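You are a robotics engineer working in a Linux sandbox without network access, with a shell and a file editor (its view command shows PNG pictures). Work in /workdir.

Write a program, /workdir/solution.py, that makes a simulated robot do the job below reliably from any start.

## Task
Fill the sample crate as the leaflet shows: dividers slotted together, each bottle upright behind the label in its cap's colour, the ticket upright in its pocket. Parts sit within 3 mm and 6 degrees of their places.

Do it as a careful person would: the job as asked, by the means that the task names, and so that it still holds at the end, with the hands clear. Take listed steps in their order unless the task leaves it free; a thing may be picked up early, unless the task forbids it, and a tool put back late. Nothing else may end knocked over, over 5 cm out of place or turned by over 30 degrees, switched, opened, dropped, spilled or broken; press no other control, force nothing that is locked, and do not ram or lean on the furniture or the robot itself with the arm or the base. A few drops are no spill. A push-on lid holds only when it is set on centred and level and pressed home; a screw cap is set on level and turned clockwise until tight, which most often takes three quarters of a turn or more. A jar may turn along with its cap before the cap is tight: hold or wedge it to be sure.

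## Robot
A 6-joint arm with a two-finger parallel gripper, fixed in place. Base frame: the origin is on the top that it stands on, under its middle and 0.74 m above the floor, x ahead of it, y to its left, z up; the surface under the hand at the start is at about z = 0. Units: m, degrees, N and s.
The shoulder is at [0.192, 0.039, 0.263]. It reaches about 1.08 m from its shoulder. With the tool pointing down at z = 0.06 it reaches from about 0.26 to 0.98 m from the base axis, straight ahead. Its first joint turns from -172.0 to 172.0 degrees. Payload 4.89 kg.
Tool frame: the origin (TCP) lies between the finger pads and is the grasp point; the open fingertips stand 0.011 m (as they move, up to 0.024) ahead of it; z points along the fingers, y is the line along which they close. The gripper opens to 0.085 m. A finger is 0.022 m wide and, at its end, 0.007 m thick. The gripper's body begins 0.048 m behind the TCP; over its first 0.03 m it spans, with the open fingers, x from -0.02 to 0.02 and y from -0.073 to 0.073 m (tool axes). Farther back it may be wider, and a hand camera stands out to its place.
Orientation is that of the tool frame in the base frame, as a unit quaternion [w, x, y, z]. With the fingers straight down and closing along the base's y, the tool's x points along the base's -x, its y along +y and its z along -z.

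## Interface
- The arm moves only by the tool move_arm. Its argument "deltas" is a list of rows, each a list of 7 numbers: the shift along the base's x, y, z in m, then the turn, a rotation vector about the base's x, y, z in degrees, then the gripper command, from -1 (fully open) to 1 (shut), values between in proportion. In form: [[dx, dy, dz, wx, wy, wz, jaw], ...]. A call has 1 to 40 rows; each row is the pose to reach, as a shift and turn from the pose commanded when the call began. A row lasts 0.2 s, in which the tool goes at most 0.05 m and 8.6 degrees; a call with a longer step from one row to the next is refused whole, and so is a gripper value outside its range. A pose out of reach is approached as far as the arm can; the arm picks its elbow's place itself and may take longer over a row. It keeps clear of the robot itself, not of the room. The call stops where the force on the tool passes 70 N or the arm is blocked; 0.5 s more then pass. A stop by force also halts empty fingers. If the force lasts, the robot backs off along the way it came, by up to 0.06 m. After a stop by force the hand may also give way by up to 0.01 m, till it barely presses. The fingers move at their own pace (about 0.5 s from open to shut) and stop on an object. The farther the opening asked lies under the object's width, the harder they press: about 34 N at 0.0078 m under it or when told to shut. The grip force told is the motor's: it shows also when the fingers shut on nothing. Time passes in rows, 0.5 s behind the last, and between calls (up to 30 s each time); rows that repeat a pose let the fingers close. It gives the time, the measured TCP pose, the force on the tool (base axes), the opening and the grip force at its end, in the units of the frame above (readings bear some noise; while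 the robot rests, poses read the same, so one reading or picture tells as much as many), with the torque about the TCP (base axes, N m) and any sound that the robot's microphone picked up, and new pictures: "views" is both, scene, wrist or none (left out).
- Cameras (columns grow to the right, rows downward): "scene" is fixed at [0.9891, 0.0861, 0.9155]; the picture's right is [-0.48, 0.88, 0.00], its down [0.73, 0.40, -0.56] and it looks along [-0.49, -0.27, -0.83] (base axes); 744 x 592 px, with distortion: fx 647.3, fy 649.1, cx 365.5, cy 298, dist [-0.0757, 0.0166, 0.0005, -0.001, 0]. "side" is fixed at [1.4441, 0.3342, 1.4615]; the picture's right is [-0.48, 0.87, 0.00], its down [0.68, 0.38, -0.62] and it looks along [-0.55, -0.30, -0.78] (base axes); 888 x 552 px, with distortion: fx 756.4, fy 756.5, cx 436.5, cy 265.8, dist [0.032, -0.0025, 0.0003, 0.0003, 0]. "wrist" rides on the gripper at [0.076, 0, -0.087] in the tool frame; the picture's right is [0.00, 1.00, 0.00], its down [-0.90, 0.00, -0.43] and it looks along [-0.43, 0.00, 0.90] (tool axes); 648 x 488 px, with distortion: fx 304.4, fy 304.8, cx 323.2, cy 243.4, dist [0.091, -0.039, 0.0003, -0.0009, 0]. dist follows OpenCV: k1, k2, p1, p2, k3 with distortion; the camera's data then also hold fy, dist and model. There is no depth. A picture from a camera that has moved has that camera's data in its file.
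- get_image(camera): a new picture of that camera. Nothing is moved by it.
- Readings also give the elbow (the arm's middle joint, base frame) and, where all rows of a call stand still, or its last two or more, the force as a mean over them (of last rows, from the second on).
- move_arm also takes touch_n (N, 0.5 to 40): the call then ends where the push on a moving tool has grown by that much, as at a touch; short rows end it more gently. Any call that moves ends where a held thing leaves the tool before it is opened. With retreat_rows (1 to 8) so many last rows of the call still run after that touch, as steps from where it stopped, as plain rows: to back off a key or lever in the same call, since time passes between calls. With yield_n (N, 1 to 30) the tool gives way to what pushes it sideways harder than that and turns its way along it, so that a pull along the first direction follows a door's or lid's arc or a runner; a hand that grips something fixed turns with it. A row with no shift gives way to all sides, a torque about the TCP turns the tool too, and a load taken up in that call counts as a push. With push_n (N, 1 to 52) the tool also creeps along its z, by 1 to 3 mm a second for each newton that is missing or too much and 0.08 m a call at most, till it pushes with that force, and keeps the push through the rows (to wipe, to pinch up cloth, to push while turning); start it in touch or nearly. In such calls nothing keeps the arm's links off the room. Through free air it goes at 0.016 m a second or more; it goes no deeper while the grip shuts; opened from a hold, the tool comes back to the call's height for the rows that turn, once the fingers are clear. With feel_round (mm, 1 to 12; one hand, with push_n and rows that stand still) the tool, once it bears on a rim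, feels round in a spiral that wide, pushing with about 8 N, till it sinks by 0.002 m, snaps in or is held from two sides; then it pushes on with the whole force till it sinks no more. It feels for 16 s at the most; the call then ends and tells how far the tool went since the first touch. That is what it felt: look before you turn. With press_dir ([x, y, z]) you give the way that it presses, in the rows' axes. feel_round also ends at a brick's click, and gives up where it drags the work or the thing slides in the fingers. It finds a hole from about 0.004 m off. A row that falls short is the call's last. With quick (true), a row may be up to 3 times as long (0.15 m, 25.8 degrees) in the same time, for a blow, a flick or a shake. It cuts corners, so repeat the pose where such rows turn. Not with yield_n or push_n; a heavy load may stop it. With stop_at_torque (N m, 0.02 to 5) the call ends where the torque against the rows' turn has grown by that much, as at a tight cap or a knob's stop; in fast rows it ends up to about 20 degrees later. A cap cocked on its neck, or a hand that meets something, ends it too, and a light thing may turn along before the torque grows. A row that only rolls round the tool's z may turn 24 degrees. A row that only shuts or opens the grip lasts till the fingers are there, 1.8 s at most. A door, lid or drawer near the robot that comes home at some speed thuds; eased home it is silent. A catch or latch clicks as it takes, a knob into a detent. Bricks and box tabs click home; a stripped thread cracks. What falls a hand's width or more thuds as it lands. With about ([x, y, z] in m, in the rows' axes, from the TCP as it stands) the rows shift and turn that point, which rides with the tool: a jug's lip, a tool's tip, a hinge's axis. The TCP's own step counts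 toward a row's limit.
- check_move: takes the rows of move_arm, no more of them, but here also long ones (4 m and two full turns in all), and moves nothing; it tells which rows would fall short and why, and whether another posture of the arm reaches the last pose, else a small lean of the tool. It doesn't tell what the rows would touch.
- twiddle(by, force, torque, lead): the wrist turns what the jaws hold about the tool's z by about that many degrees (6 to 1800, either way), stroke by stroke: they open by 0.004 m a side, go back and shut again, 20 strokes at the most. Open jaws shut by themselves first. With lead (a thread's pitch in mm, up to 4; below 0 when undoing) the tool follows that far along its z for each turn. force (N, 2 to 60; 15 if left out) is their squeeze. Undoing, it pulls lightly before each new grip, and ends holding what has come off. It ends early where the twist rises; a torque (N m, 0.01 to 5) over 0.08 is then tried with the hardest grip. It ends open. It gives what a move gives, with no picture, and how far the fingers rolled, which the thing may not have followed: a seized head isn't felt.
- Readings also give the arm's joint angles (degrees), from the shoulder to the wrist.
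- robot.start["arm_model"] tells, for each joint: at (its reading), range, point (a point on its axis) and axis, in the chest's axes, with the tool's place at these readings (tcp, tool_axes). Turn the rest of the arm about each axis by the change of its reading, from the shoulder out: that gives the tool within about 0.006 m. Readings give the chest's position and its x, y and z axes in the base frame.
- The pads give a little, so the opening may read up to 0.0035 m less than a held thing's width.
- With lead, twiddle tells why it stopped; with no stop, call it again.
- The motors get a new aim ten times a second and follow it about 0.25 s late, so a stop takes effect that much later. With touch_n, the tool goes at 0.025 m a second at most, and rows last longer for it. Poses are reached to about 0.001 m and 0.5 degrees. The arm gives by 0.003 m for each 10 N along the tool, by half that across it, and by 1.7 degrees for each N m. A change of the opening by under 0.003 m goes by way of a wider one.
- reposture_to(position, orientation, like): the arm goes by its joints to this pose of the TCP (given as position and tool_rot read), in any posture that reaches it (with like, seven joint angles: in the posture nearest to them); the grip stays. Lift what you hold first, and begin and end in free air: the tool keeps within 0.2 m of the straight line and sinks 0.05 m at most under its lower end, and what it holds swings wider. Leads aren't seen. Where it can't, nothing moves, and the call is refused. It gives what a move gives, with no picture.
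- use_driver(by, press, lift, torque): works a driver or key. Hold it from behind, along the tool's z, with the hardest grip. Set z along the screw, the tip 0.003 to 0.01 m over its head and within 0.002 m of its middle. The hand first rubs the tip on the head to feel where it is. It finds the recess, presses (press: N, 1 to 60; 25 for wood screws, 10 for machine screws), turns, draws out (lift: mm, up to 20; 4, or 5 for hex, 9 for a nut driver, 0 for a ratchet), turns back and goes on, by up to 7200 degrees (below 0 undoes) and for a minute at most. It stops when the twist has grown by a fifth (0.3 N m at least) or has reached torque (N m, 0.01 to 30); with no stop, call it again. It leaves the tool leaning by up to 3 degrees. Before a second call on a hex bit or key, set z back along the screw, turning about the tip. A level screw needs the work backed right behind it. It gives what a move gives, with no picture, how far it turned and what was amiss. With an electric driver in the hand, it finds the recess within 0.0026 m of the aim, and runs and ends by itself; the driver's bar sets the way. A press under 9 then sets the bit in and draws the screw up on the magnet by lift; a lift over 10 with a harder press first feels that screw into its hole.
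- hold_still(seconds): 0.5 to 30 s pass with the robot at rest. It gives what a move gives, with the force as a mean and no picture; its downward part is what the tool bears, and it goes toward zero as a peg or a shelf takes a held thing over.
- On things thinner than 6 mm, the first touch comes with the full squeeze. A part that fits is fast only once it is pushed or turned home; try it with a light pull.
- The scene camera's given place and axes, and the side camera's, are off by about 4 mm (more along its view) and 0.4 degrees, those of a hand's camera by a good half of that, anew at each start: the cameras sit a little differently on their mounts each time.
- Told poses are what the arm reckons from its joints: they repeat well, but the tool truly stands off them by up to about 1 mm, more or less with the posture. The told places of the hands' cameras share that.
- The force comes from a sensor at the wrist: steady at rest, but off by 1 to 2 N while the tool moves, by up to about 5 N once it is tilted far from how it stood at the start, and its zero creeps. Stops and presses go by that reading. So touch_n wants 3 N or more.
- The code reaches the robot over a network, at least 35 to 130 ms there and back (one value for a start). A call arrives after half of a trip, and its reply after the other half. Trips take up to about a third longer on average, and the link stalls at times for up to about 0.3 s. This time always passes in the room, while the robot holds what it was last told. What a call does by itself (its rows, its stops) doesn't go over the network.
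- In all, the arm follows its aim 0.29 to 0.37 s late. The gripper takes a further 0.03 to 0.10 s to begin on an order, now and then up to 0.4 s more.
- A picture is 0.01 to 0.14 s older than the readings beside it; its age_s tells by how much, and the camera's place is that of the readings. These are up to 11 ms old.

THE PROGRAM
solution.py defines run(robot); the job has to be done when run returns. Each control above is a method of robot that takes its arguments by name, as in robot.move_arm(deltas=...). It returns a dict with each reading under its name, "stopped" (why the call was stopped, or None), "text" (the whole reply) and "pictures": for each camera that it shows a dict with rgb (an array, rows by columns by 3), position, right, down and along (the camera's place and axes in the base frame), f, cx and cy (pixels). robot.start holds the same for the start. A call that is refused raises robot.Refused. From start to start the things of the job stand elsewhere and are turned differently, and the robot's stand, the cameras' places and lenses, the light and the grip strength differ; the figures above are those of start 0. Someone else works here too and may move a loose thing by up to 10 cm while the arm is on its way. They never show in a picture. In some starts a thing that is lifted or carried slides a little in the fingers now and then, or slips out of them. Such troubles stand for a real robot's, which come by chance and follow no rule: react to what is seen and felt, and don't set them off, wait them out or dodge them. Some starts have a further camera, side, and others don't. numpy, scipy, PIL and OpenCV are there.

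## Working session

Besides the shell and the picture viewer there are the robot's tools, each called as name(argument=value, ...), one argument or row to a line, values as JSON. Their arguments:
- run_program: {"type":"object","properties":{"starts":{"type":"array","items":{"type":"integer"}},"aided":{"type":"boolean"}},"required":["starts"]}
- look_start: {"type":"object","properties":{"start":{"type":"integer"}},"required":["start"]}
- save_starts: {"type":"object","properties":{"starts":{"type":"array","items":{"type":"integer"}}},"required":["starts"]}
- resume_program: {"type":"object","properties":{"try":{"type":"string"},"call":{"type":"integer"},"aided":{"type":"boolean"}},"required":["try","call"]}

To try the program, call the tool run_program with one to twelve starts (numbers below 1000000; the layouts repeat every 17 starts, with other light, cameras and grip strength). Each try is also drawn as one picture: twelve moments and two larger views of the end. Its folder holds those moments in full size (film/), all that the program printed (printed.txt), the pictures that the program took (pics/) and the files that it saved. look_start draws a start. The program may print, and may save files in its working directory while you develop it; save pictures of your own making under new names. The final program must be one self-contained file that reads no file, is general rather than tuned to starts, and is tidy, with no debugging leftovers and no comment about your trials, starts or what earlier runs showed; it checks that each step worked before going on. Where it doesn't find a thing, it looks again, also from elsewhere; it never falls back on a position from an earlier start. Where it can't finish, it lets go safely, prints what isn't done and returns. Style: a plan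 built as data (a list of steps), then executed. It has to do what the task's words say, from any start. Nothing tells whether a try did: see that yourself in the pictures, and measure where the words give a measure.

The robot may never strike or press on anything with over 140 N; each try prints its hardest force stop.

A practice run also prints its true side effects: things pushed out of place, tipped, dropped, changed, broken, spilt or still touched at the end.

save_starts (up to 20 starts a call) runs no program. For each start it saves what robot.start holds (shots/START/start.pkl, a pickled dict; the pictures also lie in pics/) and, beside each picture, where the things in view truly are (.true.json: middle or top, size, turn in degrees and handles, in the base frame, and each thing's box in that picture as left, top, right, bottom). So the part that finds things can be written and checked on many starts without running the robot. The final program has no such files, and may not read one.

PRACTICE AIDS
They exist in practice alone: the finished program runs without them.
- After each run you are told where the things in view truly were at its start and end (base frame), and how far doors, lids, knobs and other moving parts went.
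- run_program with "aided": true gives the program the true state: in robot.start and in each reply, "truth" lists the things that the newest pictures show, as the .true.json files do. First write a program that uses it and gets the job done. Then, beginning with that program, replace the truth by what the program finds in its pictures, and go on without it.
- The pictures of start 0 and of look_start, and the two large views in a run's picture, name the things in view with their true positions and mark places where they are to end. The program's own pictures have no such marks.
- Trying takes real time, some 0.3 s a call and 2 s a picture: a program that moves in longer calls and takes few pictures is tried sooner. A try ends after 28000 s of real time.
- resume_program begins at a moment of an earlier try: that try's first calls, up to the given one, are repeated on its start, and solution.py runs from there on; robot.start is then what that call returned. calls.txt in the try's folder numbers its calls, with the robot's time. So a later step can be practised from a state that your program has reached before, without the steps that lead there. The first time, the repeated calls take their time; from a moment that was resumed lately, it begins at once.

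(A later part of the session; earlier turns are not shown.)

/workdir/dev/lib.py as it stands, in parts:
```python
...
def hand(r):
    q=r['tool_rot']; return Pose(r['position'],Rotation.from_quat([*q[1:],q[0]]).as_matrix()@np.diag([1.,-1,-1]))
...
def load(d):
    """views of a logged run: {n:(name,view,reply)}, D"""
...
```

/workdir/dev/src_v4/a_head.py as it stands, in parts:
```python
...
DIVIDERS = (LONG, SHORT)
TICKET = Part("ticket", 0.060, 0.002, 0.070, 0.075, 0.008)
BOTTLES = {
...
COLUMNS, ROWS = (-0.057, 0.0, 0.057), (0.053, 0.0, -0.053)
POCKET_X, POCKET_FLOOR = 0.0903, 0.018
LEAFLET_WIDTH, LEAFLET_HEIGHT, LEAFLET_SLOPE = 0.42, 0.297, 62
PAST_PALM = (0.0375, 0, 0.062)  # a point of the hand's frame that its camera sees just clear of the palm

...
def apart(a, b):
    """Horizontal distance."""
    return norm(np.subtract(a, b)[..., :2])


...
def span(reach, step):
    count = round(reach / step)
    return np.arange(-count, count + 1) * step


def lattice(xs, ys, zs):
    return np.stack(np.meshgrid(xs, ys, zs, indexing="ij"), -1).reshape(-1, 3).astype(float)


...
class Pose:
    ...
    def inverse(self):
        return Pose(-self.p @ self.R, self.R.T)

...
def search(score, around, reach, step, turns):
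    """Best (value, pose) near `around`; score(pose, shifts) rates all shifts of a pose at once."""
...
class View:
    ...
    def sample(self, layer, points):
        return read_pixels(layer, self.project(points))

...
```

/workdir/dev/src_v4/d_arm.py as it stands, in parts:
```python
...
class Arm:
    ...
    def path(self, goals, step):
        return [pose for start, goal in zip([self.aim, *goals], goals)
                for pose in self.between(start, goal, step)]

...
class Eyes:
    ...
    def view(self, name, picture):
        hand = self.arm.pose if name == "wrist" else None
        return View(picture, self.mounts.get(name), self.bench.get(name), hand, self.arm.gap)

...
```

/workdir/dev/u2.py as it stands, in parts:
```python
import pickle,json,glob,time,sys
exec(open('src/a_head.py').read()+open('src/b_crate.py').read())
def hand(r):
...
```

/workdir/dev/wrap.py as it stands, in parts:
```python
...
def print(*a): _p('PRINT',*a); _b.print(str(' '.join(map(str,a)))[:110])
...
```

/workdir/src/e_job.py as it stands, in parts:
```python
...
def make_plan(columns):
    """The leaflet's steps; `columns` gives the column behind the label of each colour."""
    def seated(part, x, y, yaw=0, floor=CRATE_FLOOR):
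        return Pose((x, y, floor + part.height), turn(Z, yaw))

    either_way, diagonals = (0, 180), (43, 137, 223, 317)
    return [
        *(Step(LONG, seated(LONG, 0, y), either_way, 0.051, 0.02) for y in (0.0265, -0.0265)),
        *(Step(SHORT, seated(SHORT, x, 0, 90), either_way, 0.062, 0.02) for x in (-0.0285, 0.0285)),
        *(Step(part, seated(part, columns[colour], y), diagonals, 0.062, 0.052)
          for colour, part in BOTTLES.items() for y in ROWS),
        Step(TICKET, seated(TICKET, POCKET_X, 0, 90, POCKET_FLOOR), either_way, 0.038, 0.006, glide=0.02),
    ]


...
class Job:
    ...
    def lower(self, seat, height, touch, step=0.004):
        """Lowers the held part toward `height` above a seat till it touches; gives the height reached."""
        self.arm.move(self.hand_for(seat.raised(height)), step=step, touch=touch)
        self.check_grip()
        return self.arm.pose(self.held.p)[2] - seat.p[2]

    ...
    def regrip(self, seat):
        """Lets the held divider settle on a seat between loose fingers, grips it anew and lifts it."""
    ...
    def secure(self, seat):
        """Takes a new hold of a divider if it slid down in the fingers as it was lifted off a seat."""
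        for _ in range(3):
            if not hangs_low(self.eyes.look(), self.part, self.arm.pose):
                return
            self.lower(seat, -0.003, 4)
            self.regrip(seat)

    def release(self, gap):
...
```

```bash
cd /workdir && python - <<'E'
import sys; sys.path.append('dev'); from ed import ed
ed('e_job.py','0.038, 0.006, glide=0.02)','0.038, 0.008, glide=0.022)')
ed('a_head.py','0.070, 0.075, 0.008)','0.070, 0.075, 0.009)')
E
sh dev/mk.sh && python dev/lint.py | grep -v 'unused local'; cd /tmp/sm && python -c "exec(open('/workdir/solution.py').read())" && echo ok; cd /workdir; grep -n -B4 -A6 "False" runs/031_start209/log.txt | cut -c1-150
```

```text
UNDEF top colour
long lines [] 1306
ok
315-  278 444.1 2  [ 0.8593 -0.1583  0.1126] J7 -20.6 0.0017 [-0.3, -0.4, -0.4]  
316-  279 448.2 17  [ 0.5089 -0.2253  0.1686] J7 47.9 0.0017 [-0.5, -0.4, 0.4]  
317-  280 449.2 2  [ 0.5092 -0.226   0.1506] J7 47.6 0.0017 [-0.4, -0.3, 0.1]  
318-  281 452.8 18 4 [ 0.5091 -0.226   0.1256] J7 47.6 0.0017 [-0.5, -0.3, 0.5] stopped in row 15: the force on the tool changed by as much  
319:PUSH_HOME ('ticket', False, 29.3)
320-  282 454.7 6  [ 0.5088 -0.2259  0.1682] J7 47.6 0.0017 [-0.4, -0.2, 0.1]  
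321-  283 455.8 2  [ 0.5089 -0.2258  0.1505] J7 47.6 0.0017 [-0.5, -0.3, 0.1]  
322-  284 460.1 18 4 [ 0.5089 -0.226   0.116 ] J7 47.6 0.0017 [-0.6, -0.6, 0.2]  
323-PUSH_HOME ('ticket', True, 19.7)
324-  285 461.6 1  [ 0.5088 -0.226   0.1161] J7 47.6 0.0065 [-0.5, -0.4, 0.2]  
325-  286 463.0 4  [ 0.5086 -0.2256  0.1665] J7 47.6 0.0065 [-0.5, -0.8, -0.6]  
```

run_program(
  starts=[212,213,214,215,216,9001,9002,9003,41577,650123],
  aided=true,
)

```text
start 212: the program ran to its end; ended at 499 s after 305 calls; force stops 0; side effects: none; picture: runs/034_start212/film.png
truly, at the start (base frame, m): long divider middle [0.435, 0.024, 0.036], turned -45.0 degrees; short divider middle [0.378, -0.032, 0.036], turned -45.0 degrees; long divider middle [0.463, 0.053, 0.036], turned -45.0 degrees; short divider middle [0.406, -0.004, 0.037], turned -45.0 degrees; lot ticket middle [0.351, -0.059, 0.04], turned -45.0 degrees; white-capped bottle middle [0.777, -0.39, 0.044], turned 115.0 degrees; white-capped bottle middle [0.575, -0.407, 0.044], turned -31.0 degrees; white-capped bottle middle [0.87, -0.264, 0.044], turned -64.0 degrees; blue-capped bottle middle [0.727, -0.571, 0.044], turned 22.0 degrees; blue-capped bottle middle [0.766, -0.249, 0.044], turned -154.0 degrees; blue-capped bottle middle [0.735, -0.471, 0.044], turned -40.0 degrees; red-capped bottle middle [0.651, -0.357, 0.044], turned 63.0 degrees; red-capped bottle middle [0.837, -0.337, 0.044], turned -125.0 degrees; red-capped bottle middle [0.84, -0.442, 0.044], turned 172.0 degrees; leaflet middle [0.715, 0.026, 0.133], turned -48.0 degrees; sample crate middle [0.586, -0.197, 0.028], turned -45.0 degrees
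truly, at the end (base frame, m): long divider middle [0.602, -0.176, 0.036], turned -45.0 degrees; short divider middle [0.604, -0.215, 0.036], turned 45.0 degrees; long divider middle [0.565, -0.214, 0.036], turned -45.0 degrees; short divider middle [0.564, -0.175, 0.036], turned 45.0 degrees; lot ticket middle [0.647, -0.26, 0.053], turned 45.0 degrees; white-capped bottle middle [0.543, -0.155, 0.049], turned 68.0 degrees; white-capped bottle middle [0.581, -0.116, 0.049], turned -63.0 degrees; white-capped bottle middle [0.506, -0.192, 0.049], turned -115.0 degrees; blue-capped bottle middle [0.547, -0.232, 0.049], turned -10.0 degrees; blue-capped bottle middle [0.622, -0.157, 0.049], turned 159.0 degrees; blue-capped bottle middle [0.584, -0.195, 0.049], turned -72.0 degrees; red-capped bottle middle [0.661, -0.198, 0.049], turned 116.0 degrees; red-capped bottle middle [0.624, -0.235, 0.049], turned -172.0 degrees; red-capped bottle middle [0.586, -0.273, 0.049], turned 140.0 degrees; sample crate middle [0.585, -0.197, 0.028], turned -45.0 degrees; leaflet middle [0.715, 0.026, 0.133], turned -48.0 degrees

start 213: the program ran to its end; ended at 490 s after 303 calls; force stops 0; side effects: none; picture: runs/034_start213/film.png
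truly, at the start (base frame, m): long divider middle [0.325, -0.29, 0.036], turned -90.0 degrees; short divider middle [0.245, -0.29, 0.036], turned -90.0 degrees; long divider middle [0.365, -0.29, 0.036], turned -90.0 degrees; short divider middle [0.285, -0.29, 0.037], turned -90.0 degrees; lot ticket middle [0.206, -0.29, 0.04], turned -90.0 degrees; white-capped bottle middle [0.274, -0.825, 0.044], turned 70.0 degrees; white-capped bottle middle [0.118, -0.725, 0.044], turned -61.0 degrees; white-capped bottle middle [0.446, -0.904, 0.044], turned -117.0 degrees; blue-capped bottle middle [0.147, -0.896, 0.044], turned -1.0 degrees; blue-capped bottle middle [0.362, -0.721, 0.044], turned 144.0 degrees; blue-capped bottle middle [0.176, -0.825, 0.044], turned -77.0 degrees; red-capped bottle middle [0.25, -0.714, 0.044], turned 47.0 degrees; red-capped bottle middle [0.369, -0.807, 0.044], turned -164.0 degrees; red-capped bottle middle [0.281, -0.919, 0.044], turned 114.0 degrees; sample crate middle [0.275, -0.553, 0.028], turned -90.0 degrees
truly, at the end (base frame, m): long divider middle [0.301, -0.549, 0.036], turned -90.0 degrees; short divider middle [0.273, -0.578, 0.036], turned 0.0 degrees; long divider middle [0.248, -0.549, 0.036], turned -90.0 degrees; short divider middle [0.275, -0.52, 0.036], turned 0.0 degrees; lot ticket middle [0.274, -0.638, 0.053], turned 0.0 degrees; white-capped bottle middle [0.273, -0.493, 0.049], turned 23.0 degrees; white-capped bottle middle [0.327, -0.492, 0.049], turned -93.0 degrees; white-capped bottle middle [0.22, -0.493, 0.049], turned -119.0 degrees; blue-capped bottle middle [0.221, -0.549, 0.049], turned -19.0 degrees; blue-capped bottle middle [0.328, -0.55, 0.049], turned 97.0 degrees; blue-capped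 bottle middle [0.275, -0.55, 0.049], turned -140.0 degrees; red-capped bottle middle [0.329, -0.607, 0.049], turned 0.0 degrees; red-capped bottle middle [0.275, -0.606, 0.049], turned 149.0 degrees; red-capped bottle middle [0.221, -0.606, 0.049], turned 112.0 degrees; sample crate middle [0.274, -0.552, 0.028], turned -90.0 degrees; leaflet middle [0.548, -0.607, 0.133], turned -93.0 degrees

start 214: the program ran to its end; ended at 448 s after 274 calls; force stops 0; side effects: none; picture: runs/034_start214/film.png
truly, at the start (base frame, m): long divider middle [0.86, -0.325, 0.036], turned 180.0 degrees; short divider middle [0.86, -0.245, 0.036], turned 180.0 degrees; long divider middle [0.86, -0.365, 0.036], turned 180.0 degrees; short divider middle [0.86, -0.285, 0.037], turned 180.0 degrees; lot ticket middle [0.86, -0.206, 0.04], turned 180.0 degrees; white-capped bottle middle [0.32, -0.289, 0.044], turned -8.0 degrees; white-capped bottle middle [0.437, -0.127, 0.044], turned 174.0 degrees; white-capped bottle middle [0.238, -0.413, 0.044], turned 112.0 degrees; blue-capped bottle middle [0.311, -0.091, 0.044], turned -81.0 degrees; blue-capped bottle middle [0.411, -0.363, 0.044], turned -16.0 degrees; blue-capped bottle middle [0.328, -0.199, 0.044], turned -113.0 degrees; red-capped bottle middle [0.425, -0.276, 0.044], turned -35.0 degrees; red-capped bottle middle [0.335, -0.364, 0.044], turned 66.0 degrees; red-capped bottle middle [0.206, -0.283, 0.044], turned 8.0 degrees; sample crate middle [0.597, -0.275, 0.028], turned 180.0 degrees; leaflet middle [0.561, -0.536, 0.133], turned -173.0 degrees
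truly, at the end (base frame, m): long divider middle [0.6, -0.301, 0.036], turned 180.0 degrees; short divider middle [0.572, -0.275, 0.036], turned 90.0 degrees; long divider middle [0.6, -0.248, 0.036], turned 180.0 degrees; short divider middle [0.628, -0.275, 0.036], turned 90.0 degrees; lot ticket middle [0.511, -0.274, 0.053], turned 90.0 degrees; white-capped bottle middle [0.658, -0.275, 0.049], turned 69.0 degrees; white-capped bottle middle [0.657, -0.328, 0.049], turned -139.0 degrees; white-capped bottle middle [0.658, -0.222, 0.049], turned -156.0 degrees; blue-capped bottle middle [0.6, -0.221, 0.049], turned -49.0 degrees; blue-capped bottle middle [0.601, -0.328, 0.049], turned 61.0 degrees; blue-capped bottle middle [0.601, -0.275, 0.049], turned -51.0 degrees; red-capped bottle middle [0.543, -0.328, 0.049], turned 27.0 degrees; red-capped bottle middle [0.543, -0.274, 0.049], turned 143.0 degrees; red-capped bottle middle [0.543, -0.221, 0.049], turned 100.0 degrees; sample crate middle [0.597, -0.274, 0.028], turned 180.0 degrees; leaflet middle [0.561, -0.536, 0.133], turned -173.0 degrees

start 215: the program ran to its end; ended at 481 s after 289 calls; force stops 0; side effects: none; picture: runs/034_start215/film.png
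truly, at the start (base frame, m): long divider middle [0.86, -0.325, 0.036], turned -180.0 degrees; short divider middle [0.86, -0.245, 0.036], turned -180.0 degrees; long divider middle [0.86, -0.365, 0.036], turned -180.0 degrees; short divider middle [0.86, -0.285, 0.037], turned 180.0 degrees; lot ticket middle [0.86, -0.206, 0.04], turned -180.0 degrees; white-capped bottle middle [0.325, -0.274, 0.044], turned -20.0 degrees; white-capped bottle middle [0.512, -0.132, 0.044], turned 170.0 degrees; white-capped bottle middle [0.273, -0.459, 0.044], turned 109.0 degrees; blue-capped bottle middle [0.279, -0.102, 0.044], turned -73.0 degrees; blue-capped bottle middle [0.4, -0.35, 0.044], turned 60.0 degrees; blue-capped bottle middle [0.364, -0.183, 0.044], turned -104.0 degrees; red-capped bottle middle [0.407, -0.264, 0.044], turned -37.0 degrees; red-capped bottle middle [0.31, -0.385, 0.044], turned 90.0 degrees; red-capped bottle middle [0.253, -0.204, 0.044], turned -9.0 degrees; leaflet middle [0.57, -0.51, 0.133], turned 176.0 degrees; sample crate middle [0.597, -0.275, 0.028], turned -180.0 degrees
truly, at the end (base frame, m): long divider middle [0.601, -0.301, 0.036], turned -180.0 degrees; short divider middle [0.572, -0.275, 0.036], turned 90.0 degrees; long divider middle [0.6, -0.248, 0.036], turned -180.0 degrees; short divider middle [0.629, -0.275, 0.036], turned 90.0 degrees; lot ticket middle [0.51, -0.276, 0.053], turned 90.0 degrees; white-capped bottle middle [0.659, -0.275, 0.049], turned 56.0 degrees; white-capped bottle middle [0.658, -0.328, 0.049], turned -158.0 degrees; white-capped bottle middle [0.658, -0.223, 0.049], turned -159.0 degrees; blue-capped bottle middle [0.601, -0.222, 0.049], turned -86.0 degrees; blue-capped bottle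 middle [0.601, -0.328, 0.049], turned 122.0 degrees; blue-capped bottle middle [0.602, -0.275, 0.049], turned -41.0 degrees; red-capped bottle middle [0.543, -0.328, 0.049], turned 26.0 degrees; red-capped bottle middle [0.543, -0.275, 0.049], turned 167.0 degrees; red-capped bottle middle [0.544, -0.222, 0.049], turned 69.0 degrees; sample crate middle [0.597, -0.275, 0.028], turned -180.0 degrees; leaflet middle [0.57, -0.51, 0.133], turned 176.0 degrees

start 216: the program ran to its end; ended at 514 s after 306 calls; force stops 0; side effects: none; picture: runs/034_start216/film.png
truly, at the start (base frame, m): long divider middle [0.325, -0.29, 0.036], turned -90.0 degrees; short divider middle [0.245, -0.29, 0.036], turned -90.0 degrees; long divider middle [0.365, -0.29, 0.036], turned -90.0 degrees; short divider middle [0.285, -0.29, 0.037], turned -90.0 degrees; lot ticket middle [0.206, -0.29, 0.04], turned -90.0 degrees; white-capped bottle middle [0.274, -0.825, 0.044], turned 70.0 degrees; white-capped bottle middle [0.129, -0.704, 0.044], turned -69.0 degrees; white-capped bottle middle [0.439, -0.857, 0.044], turned -138.0 degrees; blue-capped bottle middle [0.166, -0.941, 0.044], turned -32.0 degrees; blue-capped bottle middle [0.436, -0.725, 0.044], turned 173.0 degrees; blue-capped bottle middle [0.103, -0.83, 0.044], turned -45.0 degrees; red-capped bottle middle [0.213, -0.7, 0.044], turned 4.0 degrees; red-capped bottle middle [0.295, -0.744, 0.044], turned 176.0 degrees; red-capped bottle middle [0.31, -0.913, 0.044], turned 85.0 degrees; sample crate middle [0.275, -0.553, 0.028], turned -90.0 degrees
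truly, at the end (base frame, m): long divider middle [0.301, -0.55, 0.036], turned -90.0 degrees; short divider middle [0.273, -0.579, 0.036], turned 0.0 degrees; long divider middle [0.248, -0.55, 0.036], turned -90.0 degrees; short divider middle [0.274, -0.522, 0.036], turned 0.0 degrees; lot ticket middle [0.274, -0.639, 0.053], turned 0.0 degrees; white-capped bottle middle [0.275, -0.493, 0.049], turned 23.0 degrees; white-capped bottle middle [0.327, -0.493, 0.049], turned -101.0 degrees; white-capped bottle middle [0.222, -0.494, 0.049], turned -163.0 degrees; blue-capped bottle middle [0.222, -0.55, 0.049], turned -20.0 degrees; blue-capped bottle middle [0.328, -0.55, 0.049], turned 110.0 degrees; blue-capped bottle middle [0.274, -0.55, 0.049], turned -76.0 degrees; red-capped bottle middle [0.327, -0.607, 0.049], turned -14.0 degrees; red-capped bottle middle [0.275, -0.607, 0.049], turned 130.0 degrees; red-capped bottle middle [0.221, -0.608, 0.049], turned 83.0 degrees; sample crate middle [0.274, -0.553, 0.028], turned -90.0 degrees; leaflet middle [0.529, -0.44, 0.133], turned -94.0 degrees

start 9001: the program ran to its end; ended at 471 s after 277 calls; force stops 0; side effects: none; picture: runs/034_start9001/film.png
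truly, at the start (base frame, m): long divider middle [0.435, 0.025, 0.036], turned -45.0 degrees; short divider middle [0.378, -0.032, 0.036], turned -45.0 degrees; long divider middle [0.463, 0.053, 0.036], turned -45.0 degrees; short divider middle [0.406, -0.004, 0.037], turned -45.0 degrees; lot ticket middle [0.351, -0.059, 0.04], turned -45.0 degrees; white-capped bottle middle [0.777, -0.39, 0.044], turned 115.0 degrees; white-capped bottle middle [0.575, -0.406, 0.044], turned -31.0 degrees; white-capped bottle middle [0.87, -0.264, 0.044], turned -64.0 degrees; blue-capped bottle middle [0.727, -0.571, 0.044], turned 22.0 degrees; blue-capped bottle middle [0.766, -0.249, 0.044], turned -154.0 degrees; blue-capped bottle middle [0.735, -0.47, 0.044], turned -40.0 degrees; red-capped bottle middle [0.651, -0.357, 0.044], turned 63.0 degrees; red-capped bottle middle [0.837, -0.337, 0.044], turned -125.0 degrees; red-capped bottle middle [0.84, -0.442, 0.044], turned 172.0 degrees
truly, at the end (base frame, m): long divider middle [0.603, -0.176, 0.036], turned -45.0 degrees; short divider middle [0.604, -0.215, 0.036], turned 45.0 degrees; long divider middle [0.565, -0.213, 0.036], turned -45.0 degrees; short divider middle [0.564, -0.174, 0.036], turned 45.0 degrees; lot ticket middle [0.648, -0.258, 0.053], turned 46.0 degrees; white-capped bottle middle [0.544, -0.153, 0.049], turned 68.0 degrees; white-capped bottle middle [0.581, -0.116, 0.049], turned -63.0 degrees; white-capped bottle middle [0.506, -0.192, 0.049], turned -112.0 degrees; blue-capped bottle middle [0.547, -0.232, 0.049], turned -10.0 degrees; blue-capped bottle middle [0.622, -0.156, 0.049], turned 159.0 degrees; blue-capped bottle middle [0.584, -0.193, 0.049], turned -73.0 degrees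; red-capped bottle middle [0.662, -0.196, 0.049], turned 31.0 degrees; red-capped bottle middle [0.624, -0.234, 0.049], turned -172.0 degrees; red-capped bottle middle [0.587, -0.272, 0.049], turned 139.0 degrees; sample crate middle [0.586, -0.197, 0.028], turned -45.0 degrees; leaflet middle [0.715, 0.026, 0.133], turned -48.0 degrees

start 9002: the program ran to its end; ended at 503 s after 313 calls; force stops 0; side effects: none; picture: runs/034_start9002/film.png
truly, at the start (base frame, m): long divider middle [0.325, -0.29, 0.036], turned -90.0 degrees; short divider middle [0.245, -0.29, 0.036], turned -90.0 degrees; long divider middle [0.365, -0.29, 0.036], turned -90.0 degrees; short divider middle [0.285, -0.29, 0.037], turned -90.0 degrees; lot ticket middle [0.206, -0.29, 0.04], turned -90.0 degrees; white-capped bottle middle [0.274, -0.825, 0.044], turned 70.0 degrees; white-capped bottle middle [0.118, -0.725, 0.044], turned -61.0 degrees; white-capped bottle middle [0.446, -0.904, 0.044], turned -117.0 degrees; blue-capped bottle middle [0.147, -0.896, 0.044], turned -1.0 degrees; blue-capped bottle middle [0.362, -0.721, 0.044], turned 144.0 degrees; blue-capped bottle middle [0.176, -0.825, 0.044], turned -77.0 degrees; red-capped bottle middle [0.25, -0.714, 0.044], turned 47.0 degrees; red-capped bottle middle [0.369, -0.807, 0.044], turned -164.0 degrees; red-capped bottle middle [0.281, -0.919, 0.044], turned 114.0 degrees; sample crate middle [0.275, -0.553, 0.028], turned -90.0 degrees
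truly, at the end (base frame, m): long divider middle [0.301, -0.55, 0.036], turned -90.0 degrees; short divider middle [0.274, -0.579, 0.036], turned 0.0 degrees; long divider middle [0.248, -0.55, 0.036], turned -90.0 degrees; short divider middle [0.275, -0.522, 0.036], turned 0.0 degrees; lot ticket middle [0.274, -0.639, 0.053], turned 0.0 degrees; white-capped bottle middle [0.275, -0.493, 0.049], turned 19.0 degrees; white-capped bottle middle [0.328, -0.494, 0.049], turned -93.0 degrees; white-capped bottle middle [0.222, -0.493, 0.049], turned -115.0 degrees; blue-capped bottle middle [0.221, -0.55, 0.049], turned -21.0 degrees; blue-capped bottle middle [0.328, -0.552, 0.049], turned 97.0 degrees; blue-capped bottle middle [0.275, -0.552, 0.049], turned -125.0 degrees; red-capped bottle middle [0.327, -0.609, 0.049], turned 0.0 degrees; red-capped bottle middle [0.274, -0.608, 0.049], turned 148.0 degrees; red-capped bottle middle [0.221, -0.607, 0.049], turned 110.0 degrees; sample crate middle [0.274, -0.553, 0.028], turned -90.0 degrees; leaflet middle [0.548, -0.607, 0.133], turned -93.0 degrees

start 9003: the program ran to its end; ended at 548 s after 347 calls; force stops 0; side effects: none; picture: runs/034_start9003/film.png
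truly, at the start (base frame, m): long divider middle [0.86, -0.325, 0.036], turned -180.0 degrees; short divider middle [0.86, -0.245, 0.036], turned -180.0 degrees; long divider middle [0.86, -0.365, 0.036], turned -180.0 degrees; short divider middle [0.86, -0.285, 0.037], turned 180.0 degrees; lot ticket middle [0.86, -0.206, 0.04], turned -180.0 degrees; white-capped bottle middle [0.32, -0.289, 0.044], turned -8.0 degrees; white-capped bottle middle [0.437, -0.127, 0.044], turned 174.0 degrees; white-capped bottle middle [0.238, -0.413, 0.044], turned 112.0 degrees; blue-capped bottle middle [0.311, -0.091, 0.044], turned -81.0 degrees; blue-capped bottle middle [0.411, -0.363, 0.044], turned -16.0 degrees; blue-capped bottle middle [0.328, -0.199, 0.044], turned -113.0 degrees; red-capped bottle middle [0.425, -0.276, 0.044], turned -35.0 degrees; red-capped bottle middle [0.335, -0.364, 0.044], turned 66.0 degrees; red-capped bottle middle [0.206, -0.283, 0.044], turned 8.0 degrees; sample crate middle [0.597, -0.275, 0.028], turned -180.0 degrees; leaflet middle [0.562, -0.536, 0.133], turned -173.0 degrees
truly, at the end (base frame, m): long divider middle [0.599, -0.301, 0.036], turned 180.0 degrees; short divider middle [0.571, -0.274, 0.036], turned 90.0 degrees; long divider middle [0.599, -0.248, 0.036], turned 180.0 degrees; short divider middle [0.628, -0.274, 0.036], turned 90.0 degrees; lot ticket middle [0.509, -0.275, 0.053], turned 90.0 degrees; white-capped bottle middle [0.657, -0.275, 0.049], turned 69.0 degrees; white-capped bottle middle [0.656, -0.328, 0.049], turned -138.0 degrees; white-capped bottle middle [0.656, -0.222, 0.049], turned -159.0 degrees; blue-capped bottle middle [0.599, -0.222, 0.049], turned -52.0 degrees; blue-capped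 bottle middle [0.599, -0.328, 0.049], turned 61.0 degrees; blue-capped bottle middle [0.6, -0.275, 0.049], turned -51.0 degrees; red-capped bottle middle [0.543, -0.328, 0.049], turned 26.0 degrees; red-capped bottle middle [0.542, -0.274, 0.049], turned 143.0 degrees; red-capped bottle middle [0.541, -0.222, 0.049], turned 100.0 degrees; sample crate middle [0.596, -0.274, 0.028], turned -180.0 degrees; leaflet middle [0.562, -0.536, 0.133], turned -173.0 degrees

start 41577: the program ran to its end; ended at 504 s after 312 calls; force stops 0; side effects: none; picture: runs/034_start41577/film.png
truly, at the start (base frame, m): long divider middle [0.325, -0.29, 0.036], turned -90.0 degrees; short divider middle [0.245, -0.29, 0.036], turned -90.0 degrees; long divider middle [0.365, -0.29, 0.036], turned -90.0 degrees; short divider middle [0.285, -0.29, 0.037], turned -90.0 degrees; lot ticket middle [0.206, -0.29, 0.04], turned -90.0 degrees; white-capped bottle middle [0.274, -0.825, 0.044], turned 70.0 degrees; white-capped bottle middle [0.129, -0.704, 0.044], turned -69.0 degrees; white-capped bottle middle [0.439, -0.857, 0.044], turned -138.0 degrees; blue-capped bottle middle [0.166, -0.941, 0.044], turned -32.0 degrees; blue-capped bottle middle [0.436, -0.725, 0.044], turned 173.0 degrees; blue-capped bottle middle [0.103, -0.83, 0.044], turned -45.0 degrees; red-capped bottle middle [0.213, -0.7, 0.044], turned 4.0 degrees; red-capped bottle middle [0.295, -0.744, 0.044], turned 176.0 degrees; red-capped bottle middle [0.31, -0.913, 0.044], turned 85.0 degrees
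truly, at the end (base frame, m): long divider middle [0.301, -0.549, 0.036], turned -90.0 degrees; short divider middle [0.275, -0.578, 0.036], turned 0.0 degrees; long divider middle [0.248, -0.549, 0.036], turned -90.0 degrees; short divider middle [0.275, -0.521, 0.036], turned 0.0 degrees; lot ticket middle [0.275, -0.64, 0.053], turned 0.0 degrees; white-capped bottle middle [0.275, -0.493, 0.049], turned 23.0 degrees; white-capped bottle middle [0.328, -0.493, 0.049], turned -101.0 degrees; white-capped bottle middle [0.221, -0.493, 0.049], turned -155.0 degrees; blue-capped bottle middle [0.221, -0.55, 0.049], turned -19.0 degrees; blue-capped bottle middle [0.328, -0.551, 0.049], turned 111.0 degrees; blue-capped bottle middle [0.275, -0.551, 0.049], turned -77.0 degrees; red-capped bottle middle [0.327, -0.607, 0.049], turned -14.0 degrees; red-capped bottle middle [0.275, -0.606, 0.049], turned -163.0 degrees; red-capped bottle middle [0.221, -0.607, 0.049], turned 83.0 degrees; sample crate middle [0.274, -0.553, 0.028], turned -90.0 degrees; leaflet middle [0.529, -0.44, 0.133], turned -94.0 degrees

start 650123: the program ran to its end; ended at 496 s after 326 calls; force stops 0; side effects: none; picture: runs/034_start650123/film.png
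truly, at the start (base frame, m): long divider middle [0.325, -0.29, 0.036], turned -90.0 degrees; short divider middle [0.245, -0.29, 0.036], turned -90.0 degrees; long divider middle [0.365, -0.29, 0.036], turned -90.0 degrees; short divider middle [0.285, -0.29, 0.037], turned -90.0 degrees; lot ticket middle [0.206, -0.29, 0.04], turned -90.0 degrees; white-capped bottle middle [0.274, -0.825, 0.044], turned 70.0 degrees; white-capped bottle middle [0.118, -0.725, 0.044], turned -61.0 degrees; white-capped bottle middle [0.446, -0.904, 0.044], turned -117.0 degrees; blue-capped bottle middle [0.147, -0.896, 0.044], turned -1.0 degrees; blue-capped bottle middle [0.362, -0.721, 0.044], turned 144.0 degrees; blue-capped bottle middle [0.176, -0.825, 0.044], turned -77.0 degrees; red-capped bottle middle [0.25, -0.714, 0.044], turned 47.0 degrees; red-capped bottle middle [0.369, -0.807, 0.044], turned -164.0 degrees; red-capped bottle middle [0.281, -0.919, 0.044], turned 114.0 degrees
truly, at the end (base frame, m): long divider middle [0.302, -0.549, 0.036], turned -90.0 degrees; short divider middle [0.275, -0.578, 0.036], turned 0.0 degrees; long divider middle [0.249, -0.55, 0.036], turned -90.0 degrees; short divider middle [0.275, -0.521, 0.036], turned 0.0 degrees; lot ticket middle [0.276, -0.64, 0.053], turned 0.0 degrees; white-capped bottle middle [0.276, -0.492, 0.049], turned 68.0 degrees; white-capped bottle middle [0.329, -0.492, 0.049], turned -62.0 degrees; white-capped bottle middle [0.223, -0.494, 0.049], turned 106.0 degrees; blue-capped bottle middle [0.223, -0.551, 0.049], turned -19.0 degrees; blue-capped bottle middle [0.329, -0.55, 0.049], turned 97.0 degrees; blue-capped bottle middle [0.276, -0.549, 0.049], turned -140.0 degrees; red-capped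 bottle middle [0.329, -0.607, 0.049], turned 0.0 degrees; red-capped bottle middle [0.275, -0.607, 0.049], turned 148.0 degrees; red-capped bottle middle [0.222, -0.606, 0.049], turned 112.0 degrees; sample crate middle [0.275, -0.553, 0.028], turned -90.0 degrees; leaflet middle [0.548, -0.607, 0.133], turned -93.0 degrees
```

```bash
cd /workdir && python -W ignore dev/ev.py 034; for d in runs/034_*; do python - $d <<'E'
import sys,re
d=sys.argv[1]
L=open(d+'/log.txt').read().splitlines()
it=[i for i,l in enumerate(L) if l.startswith("PUSH_HOME ('ticket', True")][0]
before=[l for l in L[:it] if l.startswith("PLACEMENT ('red")]
after=[l for l in L[it:] if l.startswith("PLACEMENT ('red")]
f=lambda l: re.search(r"', ([0-9.inf]+), 'true', '(\[.*\])",l).group(1,2)
print(d[14:], 'before',f(before[-2]),'after',f(after[1]), '| doubts', [(l.split("'")[1][:5],)+f(l) for l in L if l.startswith('PLACEMENT') and 'ticket' not in l and 'divider' not in l and float(f(l)[0])>=1.8])
E
done
```

```text
212 div 1.7/0 bot 2.0/0 tic 1.7/1 | seen 0.4 0.7 -0.3 | t 498.9 REGRI=1 SET_D=1 LOOK_=2 PUSH_=15 False=1 slide#47 long divi [ -0.  -0. -24.] tilt0 slide#49 long divi [ 0.  0. -6.] tilt0 slide#80 short div [ 0.  0. -3.] tilt0
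213 div 1.4/0 bot 2.5/0 tic 0.8/2 | seen 0.8 1.6 -1.3 | t 489.6 SET_D=3
214 div 1.4/0 bot 1.1/0 tic 0.8/2 | seen 0.8 1.3 -1.2 | t 448.2 SET_D=1
215 div 0.7/0 bot 1.5/0 tic 1.0/0 | seen 0.4 1.4 -0.7 | t 481.4 SET_D=2
216 div 1.4/0 bot 1.8/0 tic 0.8/2 | seen 0.8 1.6 -0.7 | t 514.0 SET_D=3 slide#29 long divi [-0. -0. -5.] tilt0 slide#68 short div [-0.  0. -5.] tilt0 slide#89 short div [ 1.  1. -3.] tilt0
9001 div 0.8/0 bot 1.6/0 tic 0.7/2 | seen 0.5 1.1 -0.8 | t 471.3 SET_D=1 PUSH_=15 False=1
9002 div 1.4/0 bot 2.7/0 tic 0.8/1 | seen 0.8 1.7 -1.0 | t 503.1 SET_D=3 LOOK_=1 slide#30 long divi [-0.  1. -4.] tilt0 slide#51 long divi [-0.  0. -6.] tilt0
9003 div 0.7/0 bot 1.8/0 tic 1.0/1 | seen 0.4 1.0 -1.0 | t 548.1 REGRI=11 SET_D=1 PUSH_=15 False=1 slide#46 long divi [ -0.  -0. -30.] tilt0 slide#62 long divi [-1.  0. -5.] tilt3 slide#122 short div [ 1.  0. -5.] tilt0
41577 div 1.0/0 bot 1.8/0 tic 1.0/1 | seen 0.5 1.7 -1.5 | t 504.0 SET_D=3 LOOK_=1
650123 div 0.7/0 bot 1.8/0 tic 1.0/1 | seen 0.2 1.3 -1.5 | t 495.7 SET_D=3 LOOK_=3
212 before ('0.0', '[0.6 0.1 0. ]') after ('0.2', '[ 0.9 -0.3  0. ]') | doubts []
213 before ('0.0', '[0.2 1.2 0. ]') after ('0.0', '[0.2 1.6 0. ]') | doubts []
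214 before ('0.7', '[-0.5 -0.6  0. ]') after ('0.7', '[-0.2 -0.6  0. ]') | doubts []
215 before ('0.3', '[ 0.5 -0.1  0. ]') after ('0.0', '[ 0.8 -0.4  0. ]') | doubts []
216 before ('0.0', '[-0.1  0.8  0. ]') after ('0.3', '[-0.1  0.7  0. ]') | doubts []
41577 before ('0.7', '[-0.5 -0.3  0. ]') after ('0.0', '[-0.3 -0.3  0. ]') | doubts []
650123 before ('0.3', '[ 0.6 -0.6  0. ]') after ('0.3', '[ 0.5 -0.6  0. ]') | doubts []
9001 before ('0.3', '[-0.7 -0.3  0. ]') after ('0.1', '[-0.7  0.   0. ]') | doubts []
9002 before ('0.6', '[0.9 0.2 0. ]') after ('0.7', '[1.3 0.4 0. ]') | doubts []
9003 before ('0.3', '[-0.4 -0.8  0. ]') after ('0.3', '[-0.2 -0.9  0. ]') | doubts []
```

```bash
cd /workdir && sed -n 26,75p runs/034_start9003/log.txt | cut -c1-140; ls runs/034_start9003/pics | head -60 | tr '\n' ' '; cat dev/lib.py | head -40
```

```text
  25 44.3 2  [ 0.86   -0.3261  0.0968] J7 -30.9 0.0152 [0.4, 0.1, 0.0]  
  26 46.6 1 6 [ 0.8601 -0.3259  0.0579] J7 -30.9 0.0152 [0.1, 0.0, 0.5]  
  27 47.7 1  [ 0.8601 -0.3258  0.0579] J7 -31.0 0.0028 [-0.1, 0.7, 0.3]  
  28 49.0 3  [ 0.8594 -0.3258  0.0878] J7 -30.9 0.0028 [0.5, 0.3, -0.6]  
  29 get_image wrist {'taken': ''}
  30 50.8 9 4 [ 0.86   -0.326   0.0749] J7 -30.9 0.0028 [0.3, 0.4, 0.4] stopped in row 6: the force on the tool changed by as much a 
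  31 52.4 1  [ 0.8599 -0.3259  0.0748] J7 -30.9 0.0072 [0.3, 0.2, 0.0]  
  32 53.9 4  [ 0.8604 -0.3256  0.0583] J7 -30.9 0.0072 [0.0, 0.4, 0.4]  
  33 55.2 1  [ 0.8604 -0.3257  0.0583] J7 -30.9 0.0028 [0.5, -0.1, 0.2]  
  34 56.3 2  [ 0.86   -0.3255  0.0879] J7 -30.9 0.0028 [0.3, 0.2, -0.3]  
REGRIP None
  35 get_image wrist {'taken': ''}
  36 59.0 9 4 [ 0.8601 -0.3258  0.0583] J7 -30.9 0.0028 [0.0, 0.1, -0.1] stopped in row 9: the force on the tool changed by as much a 
  37 60.6 1  [ 0.8601 -0.3258  0.0585] J7 -31.4 0.0072 [0.3, 0.0, -0.3]  
  38 61.5 1  [ 0.8601 -0.3258  0.0585] J7 -31.4 0.0072 [0.2, 0.1, -0.6]  
  39 62.6 1  [ 0.8602 -0.3258  0.0583] J7 -31.3 0.0028 [0.3, 0.6, 2.1]  
  40 63.8 2  [ 0.8599 -0.3255  0.0876] J7 -31.4 0.0028 [-0.2, 0.1, -0.5]  
REGRIP None
  41 get_image wrist {'taken': ''}
  42 65.5 9 4 [ 0.86   -0.3256  0.0754] J7 -31.4 0.0028 [0.3, 0.0, 1.2] stopped in row 6: the force on the tool changed by as much a 
  43 67.1 1  [ 0.86   -0.3257  0.0754] J7 -31.3 0.0064 [0.4, 0.4, 0.2]  
  44 68.6 4  [ 0.86   -0.3258  0.0582] J7 -31.3 0.0064 [0.3, 0.1, 0.1]  
  45 69.7 1  [ 0.86   -0.3257  0.0581] J7 -30.8 0.0028 [-0.3, 0.4, 0.2]  
  46 70.8 2  [ 0.8597 -0.3257  0.0878] J7 -30.8 0.0032 [-0.1, 0.1, -0.9]  
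REGRIP None
SECURE None
  47 74.1 13  [ 0.5995 -0.3025  0.1425] J7 -41.5 0.0028 [0.2, 0.0, 0.2]  
  48 get_image wrist {'taken': ''}
LOOK_AT_LOAD ('long divider', True, array([-4.4,  0. ,  0. ]), -0.0, 'true', '[  2.8  -0.5 -29.5] yaw 0.3 tilt 0')
  49 75.2 1  [ 0.5931 -0.3021  0.1423] J7 -43.1 0.0028 [0.4, 0.5, 0.3]  
  50 78.0 12 4 [ 0.5933 -0.302   0.1167] J7 -43.1 0.0028 [0.4, 0.3, -2.1] stopped in row 11: the force on the tool changed by as much  
PUSH_HOME ('long divider', False, 59.0)
  51 get_image scene {'taken': ''}
  52 check_move  {'every row is in reach': ''}
  53 81.1 11  [ 0.5956 -0.1065  0.1043] J7 -25.5 0.0028 [0.0, 0.0, 0.1]  
  54 83.2 18 5 [ 0.5955 -0.1063  0.0826] J7 -25.5 0.0028 [0.3, 0.4, 0.6] stopped in row 8: the force on the tool changed by as much a 
  55 84.8 1  [ 0.5955 -0.1063  0.0825] J7 -25.5 0.0072 [0.1, 0.5, 0.2]  
  56 86.7 6  [ 0.5956 -0.1065  0.0532] J7 -25.5 0.0072 [0.4, -0.2, 0.0]  
  57 87.8 1  [ 0.5956 -0.1065  0.053 ] J7 -25.5 0.0028 [0.3, 0.0, 0.2]  
  58 88.9 2  [ 0.5949 -0.1061  0.0828] J7 -25.5 0.0028 [0.3, 0.3, -0.8]  
REGRIP None
  59 get_image wrist {'taken': ''}
SECURE None
  60 91.9 11  [ 0.5991 -0.3025  0.1429] J7 -41.9 0.0028 [-0.1, 0.3, -0.1]  
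  61 get_image wrist {'taken': ''}
LOOK_AT_LOAD ('long divider', True, array([-1.2,  0. ,  0. ]), -0.0, 'true', '[ 0.4 -0.5  0.1] yaw 0.0 tilt 0')
  62 92.9 1  [ 0.5959 -0.3023  0.1426] J7 -42.6 0.0028 [0.6, 0.1, 0.1]  
  63 96.0 12 4 [ 0.5957 -0.3023  0.1083] J7 -42.6 0.0028 [0.2, 0.2, 0.3]  
  64 100.9 21  [ 0.5976 -0.3025  0.0943] J7 -41.9 0.0028 [2.1, 0.6, 1.5]  
  65 102.0 2  [ 0.5977 -0.3022  0.0934] J7 -41.9 0.0028 [0.7, 0.5, 0.5]  
000_scene.json 000_scene.png 000_side.json 000_side.png 000_wrist.json 000_wrist.png 002_scene.json 002_scene.png 005_wrist.json 005_wrist.png 009_wrist.json 009_wrist.png 011_wrist.json 011_wrist.png 013_wrist.json 013_wrist.png 016_wrist.json 016_wrist.png 018_wrist.json 018_wrist.png 020_wrist.json 020_wrist.png 021_scene.json 021_scene.png 026_wrist.json 026_wrist.png 028_wrist.json 028_wrist.png 034_wrist.json 034_wrist.png 042_wrist.json 042_wrist.png 049_wrist.json 049_wrist.png 058_wrist.json 058_wrist.png 061_scene.json 061_scene.png 071_wrist.json 071_wrist.png 073_wrist.json 073_wrist.png 086_wrist.json 086_wrist.png 089_wrist.json 089_wrist.png 092_wrist.json 092_wrist.png 097_wrist.json 097_wrist.png 104_wrist.json 104_wrist.png 111_wrist.json 111_wrist.png 120_wrist.json 120_wrist.png 131_wrist.json 131_wrist.png 133_wrist.json 133_wrist.png import pickle,json,glob,time,sys
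exec(''.join(open(f).read() for f in sorted(glob.glob('src/*.py'))))
def hand(r):
    q=r['tool_rot']; return Pose(r['position'],Rotation.from_quat([*q[1:],q[0]]).as_matrix()@np.diag([1.,-1,-1]))
def shot(s):
    st=pickle.load(open(f'shots/{s}/start.pkl','rb'))
    T={f.split('_')[-1].split('.')[0]:(lambda j: j if isinstance(j,list) else j.get('things',j))(json.load(open(f))) for f in glob.glob(f'shots/{s}/pics/*.true.json')}
    tk=[t for t in sum(T.values(),[]) if 'ticket' in t['name']][0]
    return st,T,Pose(at_height(tk['centre'],0),turn(Z,tk['yaw'])).moved(.26,.069)
np.set_printoptions(suppress=True,linewidth=200)
def load(d):
    """views of a logged run: {n:(name,view,reply)}, D"""
    D=pickle.load(open(d+'/log.pkl','rb')); out={}; last=None
    for n,k,r in D['log']:
        if 'tool_rot' in r and k=='move_arm': last=r
        for c,p in r['pictures'].items():
            def mk(c=c,p=p,last=last):
                m=D['mounts'].get(c)
                return View({**p,'rgb':cv2.imdecode(p['rgb'],1)},m and Pose(*m),D['bench'].get(c),hand(last) if c=='wrist' else None,last['finger_gap'])
            if last: out[n]=(c,mk,r,last)
    return out,D
import inspect as _I
_s=open('src/c_parts.py').read(); _s=_s[_s.index('def cap_at('):_s.index('def find_lying')]
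import re as _re
exec(_re.sub(r'return top if (.*) > least else None',r'return \1',_s).replace('def cap_at','def cap_val').replace('return None','return 0'))
```

```bash
cd /workdir && grep -E "^ +[0-9]+ [0-9.]+ 9 4|SECURE|LOOK_AT" runs/034_start9003/log.txt | cut -c1-120; cat > dev/y1.py <<'E'
exec(open('dev/lib.py').read())
def val(view, part, hand):
    camera = hand.inverse()(view.camera.p)
    sight = PAST_PALM - camera
    x = camera[0] - sight[0] * (part.grip + camera[2]) / sight[2]
    return x, [round(float(view.sample(view.card, hand(lattice(x+dx, span(0.001, 0.0005), -part.grip))).max()),2) for dx in (-0.002,-0.001,0,0.001,0.002,0.003,0.004,0.006,0.008,0.012)]
for d in sys.argv[1:]:
    V,D=load(d)
    for n,(c,mk,r,last) in V.items():
        if c=='wrist' and 0.002<last['finger_gap']<0.004 and last['position'][2]<0.09:
            v=mk(); h=hand(last)
            T=[t for t in r['truth'] if 'divider' in t['name']]
            t=min(T,key=lambda t:apart(t['centre'],h.p))
            slide=(t['centre'][2]+0.031-h.p[2]-0.009)*1000
            x,vals=val(v,LONG,h)
            print(d[5:],n,'slide %.0f'%slide,'x %.1f'%(x*1000),vals)
E
python -W ignore dev/y1.py runs/034_start9003 runs/034_start212
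```

```text
  30 50.8 9 4 [ 0.86   -0.326   0.0749] J7 -30.9 0.0028 [0.3, 0.4, 0.4] stopped in row 6: the force on the tool changed 
  36 59.0 9 4 [ 0.8601 -0.3258  0.0583] J7 -30.9 0.0028 [0.0, 0.1, -0.1] stopped in row 9: the force on the tool changed
  42 65.5 9 4 [ 0.86   -0.3256  0.0754] J7 -31.4 0.0028 [0.3, 0.0, 1.2] stopped in row 6: the force on the tool changed 
SECURE None
LOOK_AT_LOAD ('long divider', True, array([-4.4,  0. ,  0. ]), -0.0, 'true', '[  2.8  -0.5 -29.5] yaw 0.3 tilt 0')
SECURE None
LOOK_AT_LOAD ('long divider', True, array([-1.2,  0. ,  0. ]), -0.0, 'true', '[ 0.4 -0.5  0.1] yaw 0.0 tilt 0')
  81 128.4 9 4 [ 0.8596 -0.3655  0.0581] J7 -33.2 0.0028 [0.3, -0.1, 0.7] stopped in row 9: the force on the tool change
  87 136.2 9 4 [ 0.86   -0.3652  0.0579] J7 -33.1 0.0028 [0.1, -0.3, 0.7] stopped in row 9: the force on the tool change
  93 143.9 9 4 [ 0.8602 -0.3656  0.0575] J7 -33.2 0.0028 [0.3, 0.1, 0.9] stopped in row 9: the force on the tool changed
SECURE None
LOOK_AT_LOAD ('long divider', True, array([-0.5,  0. ,  0. ]), -0.0, 'true', '[ 0.1 -0.  -0.2] yaw 0.1 tilt 0')
  116 185.4 9 4 [ 0.8596 -0.2855  0.0577] J7 -28.5 0.0028 [0.6, 0.2, 0.9] stopped in row 9: the force on the tool change
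SECURE None
LOOK_AT_LOAD ('short divider', True, array([-1.5, -0. ,  0. ]), -0.0, 'true', '[ 1.6 -0.  -4.4] yaw -0.2 tilt 0')
  143 229.5 9 4 [ 0.8602 -0.2454  0.0582] J7 -26.6 0.0028 [0.3, 0.1, 0.9] stopped in row 9: the force on the tool change
  149 237.0 9 4 [ 0.8604 -0.2456  0.0579] J7 -26.2 0.0028 [-0.1, 0.2, 1.0] stopped in row 9: the force on the tool chang
  155 244.7 9 4 [ 0.8602 -0.2456  0.0577] J7 -26.2 0.0028 [-0.4, -0.1, 0.4] stopped in row 9: the force on the tool chan
SECURE None
LOOK_AT_LOAD ('short divider', True, array([-1.3, -0. , -0. ]), -0.0, 'true', '[ 1.2 -0.  -6.1] yaw 0.0 tilt 0')
034_start9003 29 slide 0 x -68.0 [0.0, 0.0, 0.0, 0.0, 0.31, 0.3, 0.3, 0.3, 0.3, 0.3]
034_start9003 35 slide 17 x -68.9 [0.0, 0.0, 0.0, 0.0, 0.0, 0.13, 0.1, 0.08, 0.07, 0.08]
034_start9003 41 slide -1 x -70.1 [0.0, 0.0, 0.0, 0.0, 0.0, 0.0, 0.18, 0.34, 0.34, 0.34]
034_start9003 59 slide 0 x -66.6 [0.0, 0.0, 0.33, 0.33, 0.33, 0.33, 0.33, 0.32, 0.33, 0.33]
034_start9003 80 slide -0 x -69.6 [0.0, 0.0, 0.0, 0.0, 0.0, 0.0, 0.32, 0.31, 0.32, 0.31]
034_start9003 86 slide 0 x -68.9 [0.0, 0.0, 0.0, 0.0, 0.0, 0.33, 0.34, 0.33, 0.32, 0.32]
034_start9003 92 slide -0 x -69.3 [0.0, 0.0, 0.0, 0.0, 0.0, 0.0, 0.34, 0.34, 0.33, 0.34]
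034_start9003 115 slide 1 x -69.5 [0.0, 0.0, 0.0, 0.0, 0.0, 0.1, 0.25, 0.25, 0.25, 0.25]
034_start9003 121 slide 1 x -65.4 [0.02, 0.25, 0.25, 0.25, 0.25, 0.25, 0.25, 0.25, 0.25, 0.25]
034_start9003 142 slide 1 x -68.3 [0.0, 0.0, 0.0, 0.0, 0.11, 0.27, 0.27, 0.26, 0.26, 0.26]
034_start9003 148 slide 0 x -68.5 [0.0, 0.0, 0.0, 0.0, 0.23, 0.27, 0.27, 0.27, 0.26, 0.26]
034_start9003 154 slide 0 x -70.3 [0.0, 0.0, 0.0, 0.0, 0.0, 0.0, 0.0, 0.28, 0.28, 0.27]
034_start212 28 slide 1 x -43.3 [0.36, 0.35, 0.35, 0.34, 0.34, 0.34, 0.34, 0.33, 0.3, 0.13]
034_start212 48 slide -23 x -42.5 [0.37, 0.36, 0.36, 0.36, 0.37, 0.37, 0.37, 0.35, 0.36, 0.36]
034_start212 61 slide 1 x -42.6 [0.33, 0.32, 0.31, 0.31, 0.3, 0.3, 0.29, 0.26, 0.15, 0.11]
034_start212 79 slide 1 x -43.6 [0.3, 0.29, 0.29, 0.28, 0.28, 0.28, 0.28, 0.26, 0.25, 0.23]
034_start212 100 slide 0 x -42.0 [0.25, 0.24, 0.24, 0.25, 0.24, 0.24, 0.23, 0.23, 0.21, 0.2]
```

```bash
cd /workdir && python - <<'E'
import sys; sys.path.append('dev'); from ed import ed
ed('c_parts.py','    x = camera[0] - sight[0] * (part.grip + camera[2]) / sight[2]\n','    x = max(camera[0] - sight[0] * (part.grip + camera[2]) / sight[2], -0.05)\n')
ed('a_head.py','POCKET_X, POCKET_FLOOR = 0.0903, 0.018\n','POCKET_X, POCKET_FLOOR = 0.0903, 0.018\nRACK_DEPTH = 0.017  # of the slots in which the plates wait\n')
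ed('e_job.py','''        """Takes a new hold of a divider if it slid down in the fingers as it was lifted off a seat."""
''','''        """Takes a new hold of a divider just lifted off a seat, if it is seen and felt to have slid down."""
''','''            self.lower(seat, -0.003, 4)
            self.regrip(seat)
''','''            if self.lower(seat, RACK_DEPTH + 0.002, 4) < RACK_DEPTH + 0.004:
                return
            self.regrip(seat)
''')
E
sed -i 's|    x = camera\[0\] - sight\[0\] \* (part.grip + camera\[2\]) / sight\[2\]|    x = max(camera[0] - sight[0] * (part.grip + camera[2]) / sight[2], -0.05)|' dev/y1.py
python -W ignore dev/y1.py runs/034_* runs/031_* runs/030_* > /tmp/y1.txt; wc -l /tmp/y1.txt; python - <<'E'
import re
for l in open('/tmp/y1.txt'):
    v=eval(l[l.index('['):]); s=float(re.search(r'slide (\S+)',l).group(1))
    if min(v[:3])<0.1 or abs(s)>10: print(l.strip())
E
```

```text
117 /tmp/y1.txt
034_start212 48 slide -23 x -42.5 [0.37, 0.36, 0.36, 0.36, 0.37, 0.37, 0.37, 0.35, 0.36, 0.36]
034_start214 29 slide 0 x -23.8 [0.09, 0.09, 0.12, 0.17, 0.19, 0.19, 0.18, 0.16, 0.14, 0.09]
034_start214 49 slide 0 x -24.3 [0.08, 0.08, 0.12, 0.16, 0.18, 0.18, 0.18, 0.17, 0.15, 0.1]
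034_start9003 35 slide 17 x -50.0 [0.1, 0.11, 0.11, 0.11, 0.11, 0.11, 0.1, 0.11, 0.1, 0.09]
```

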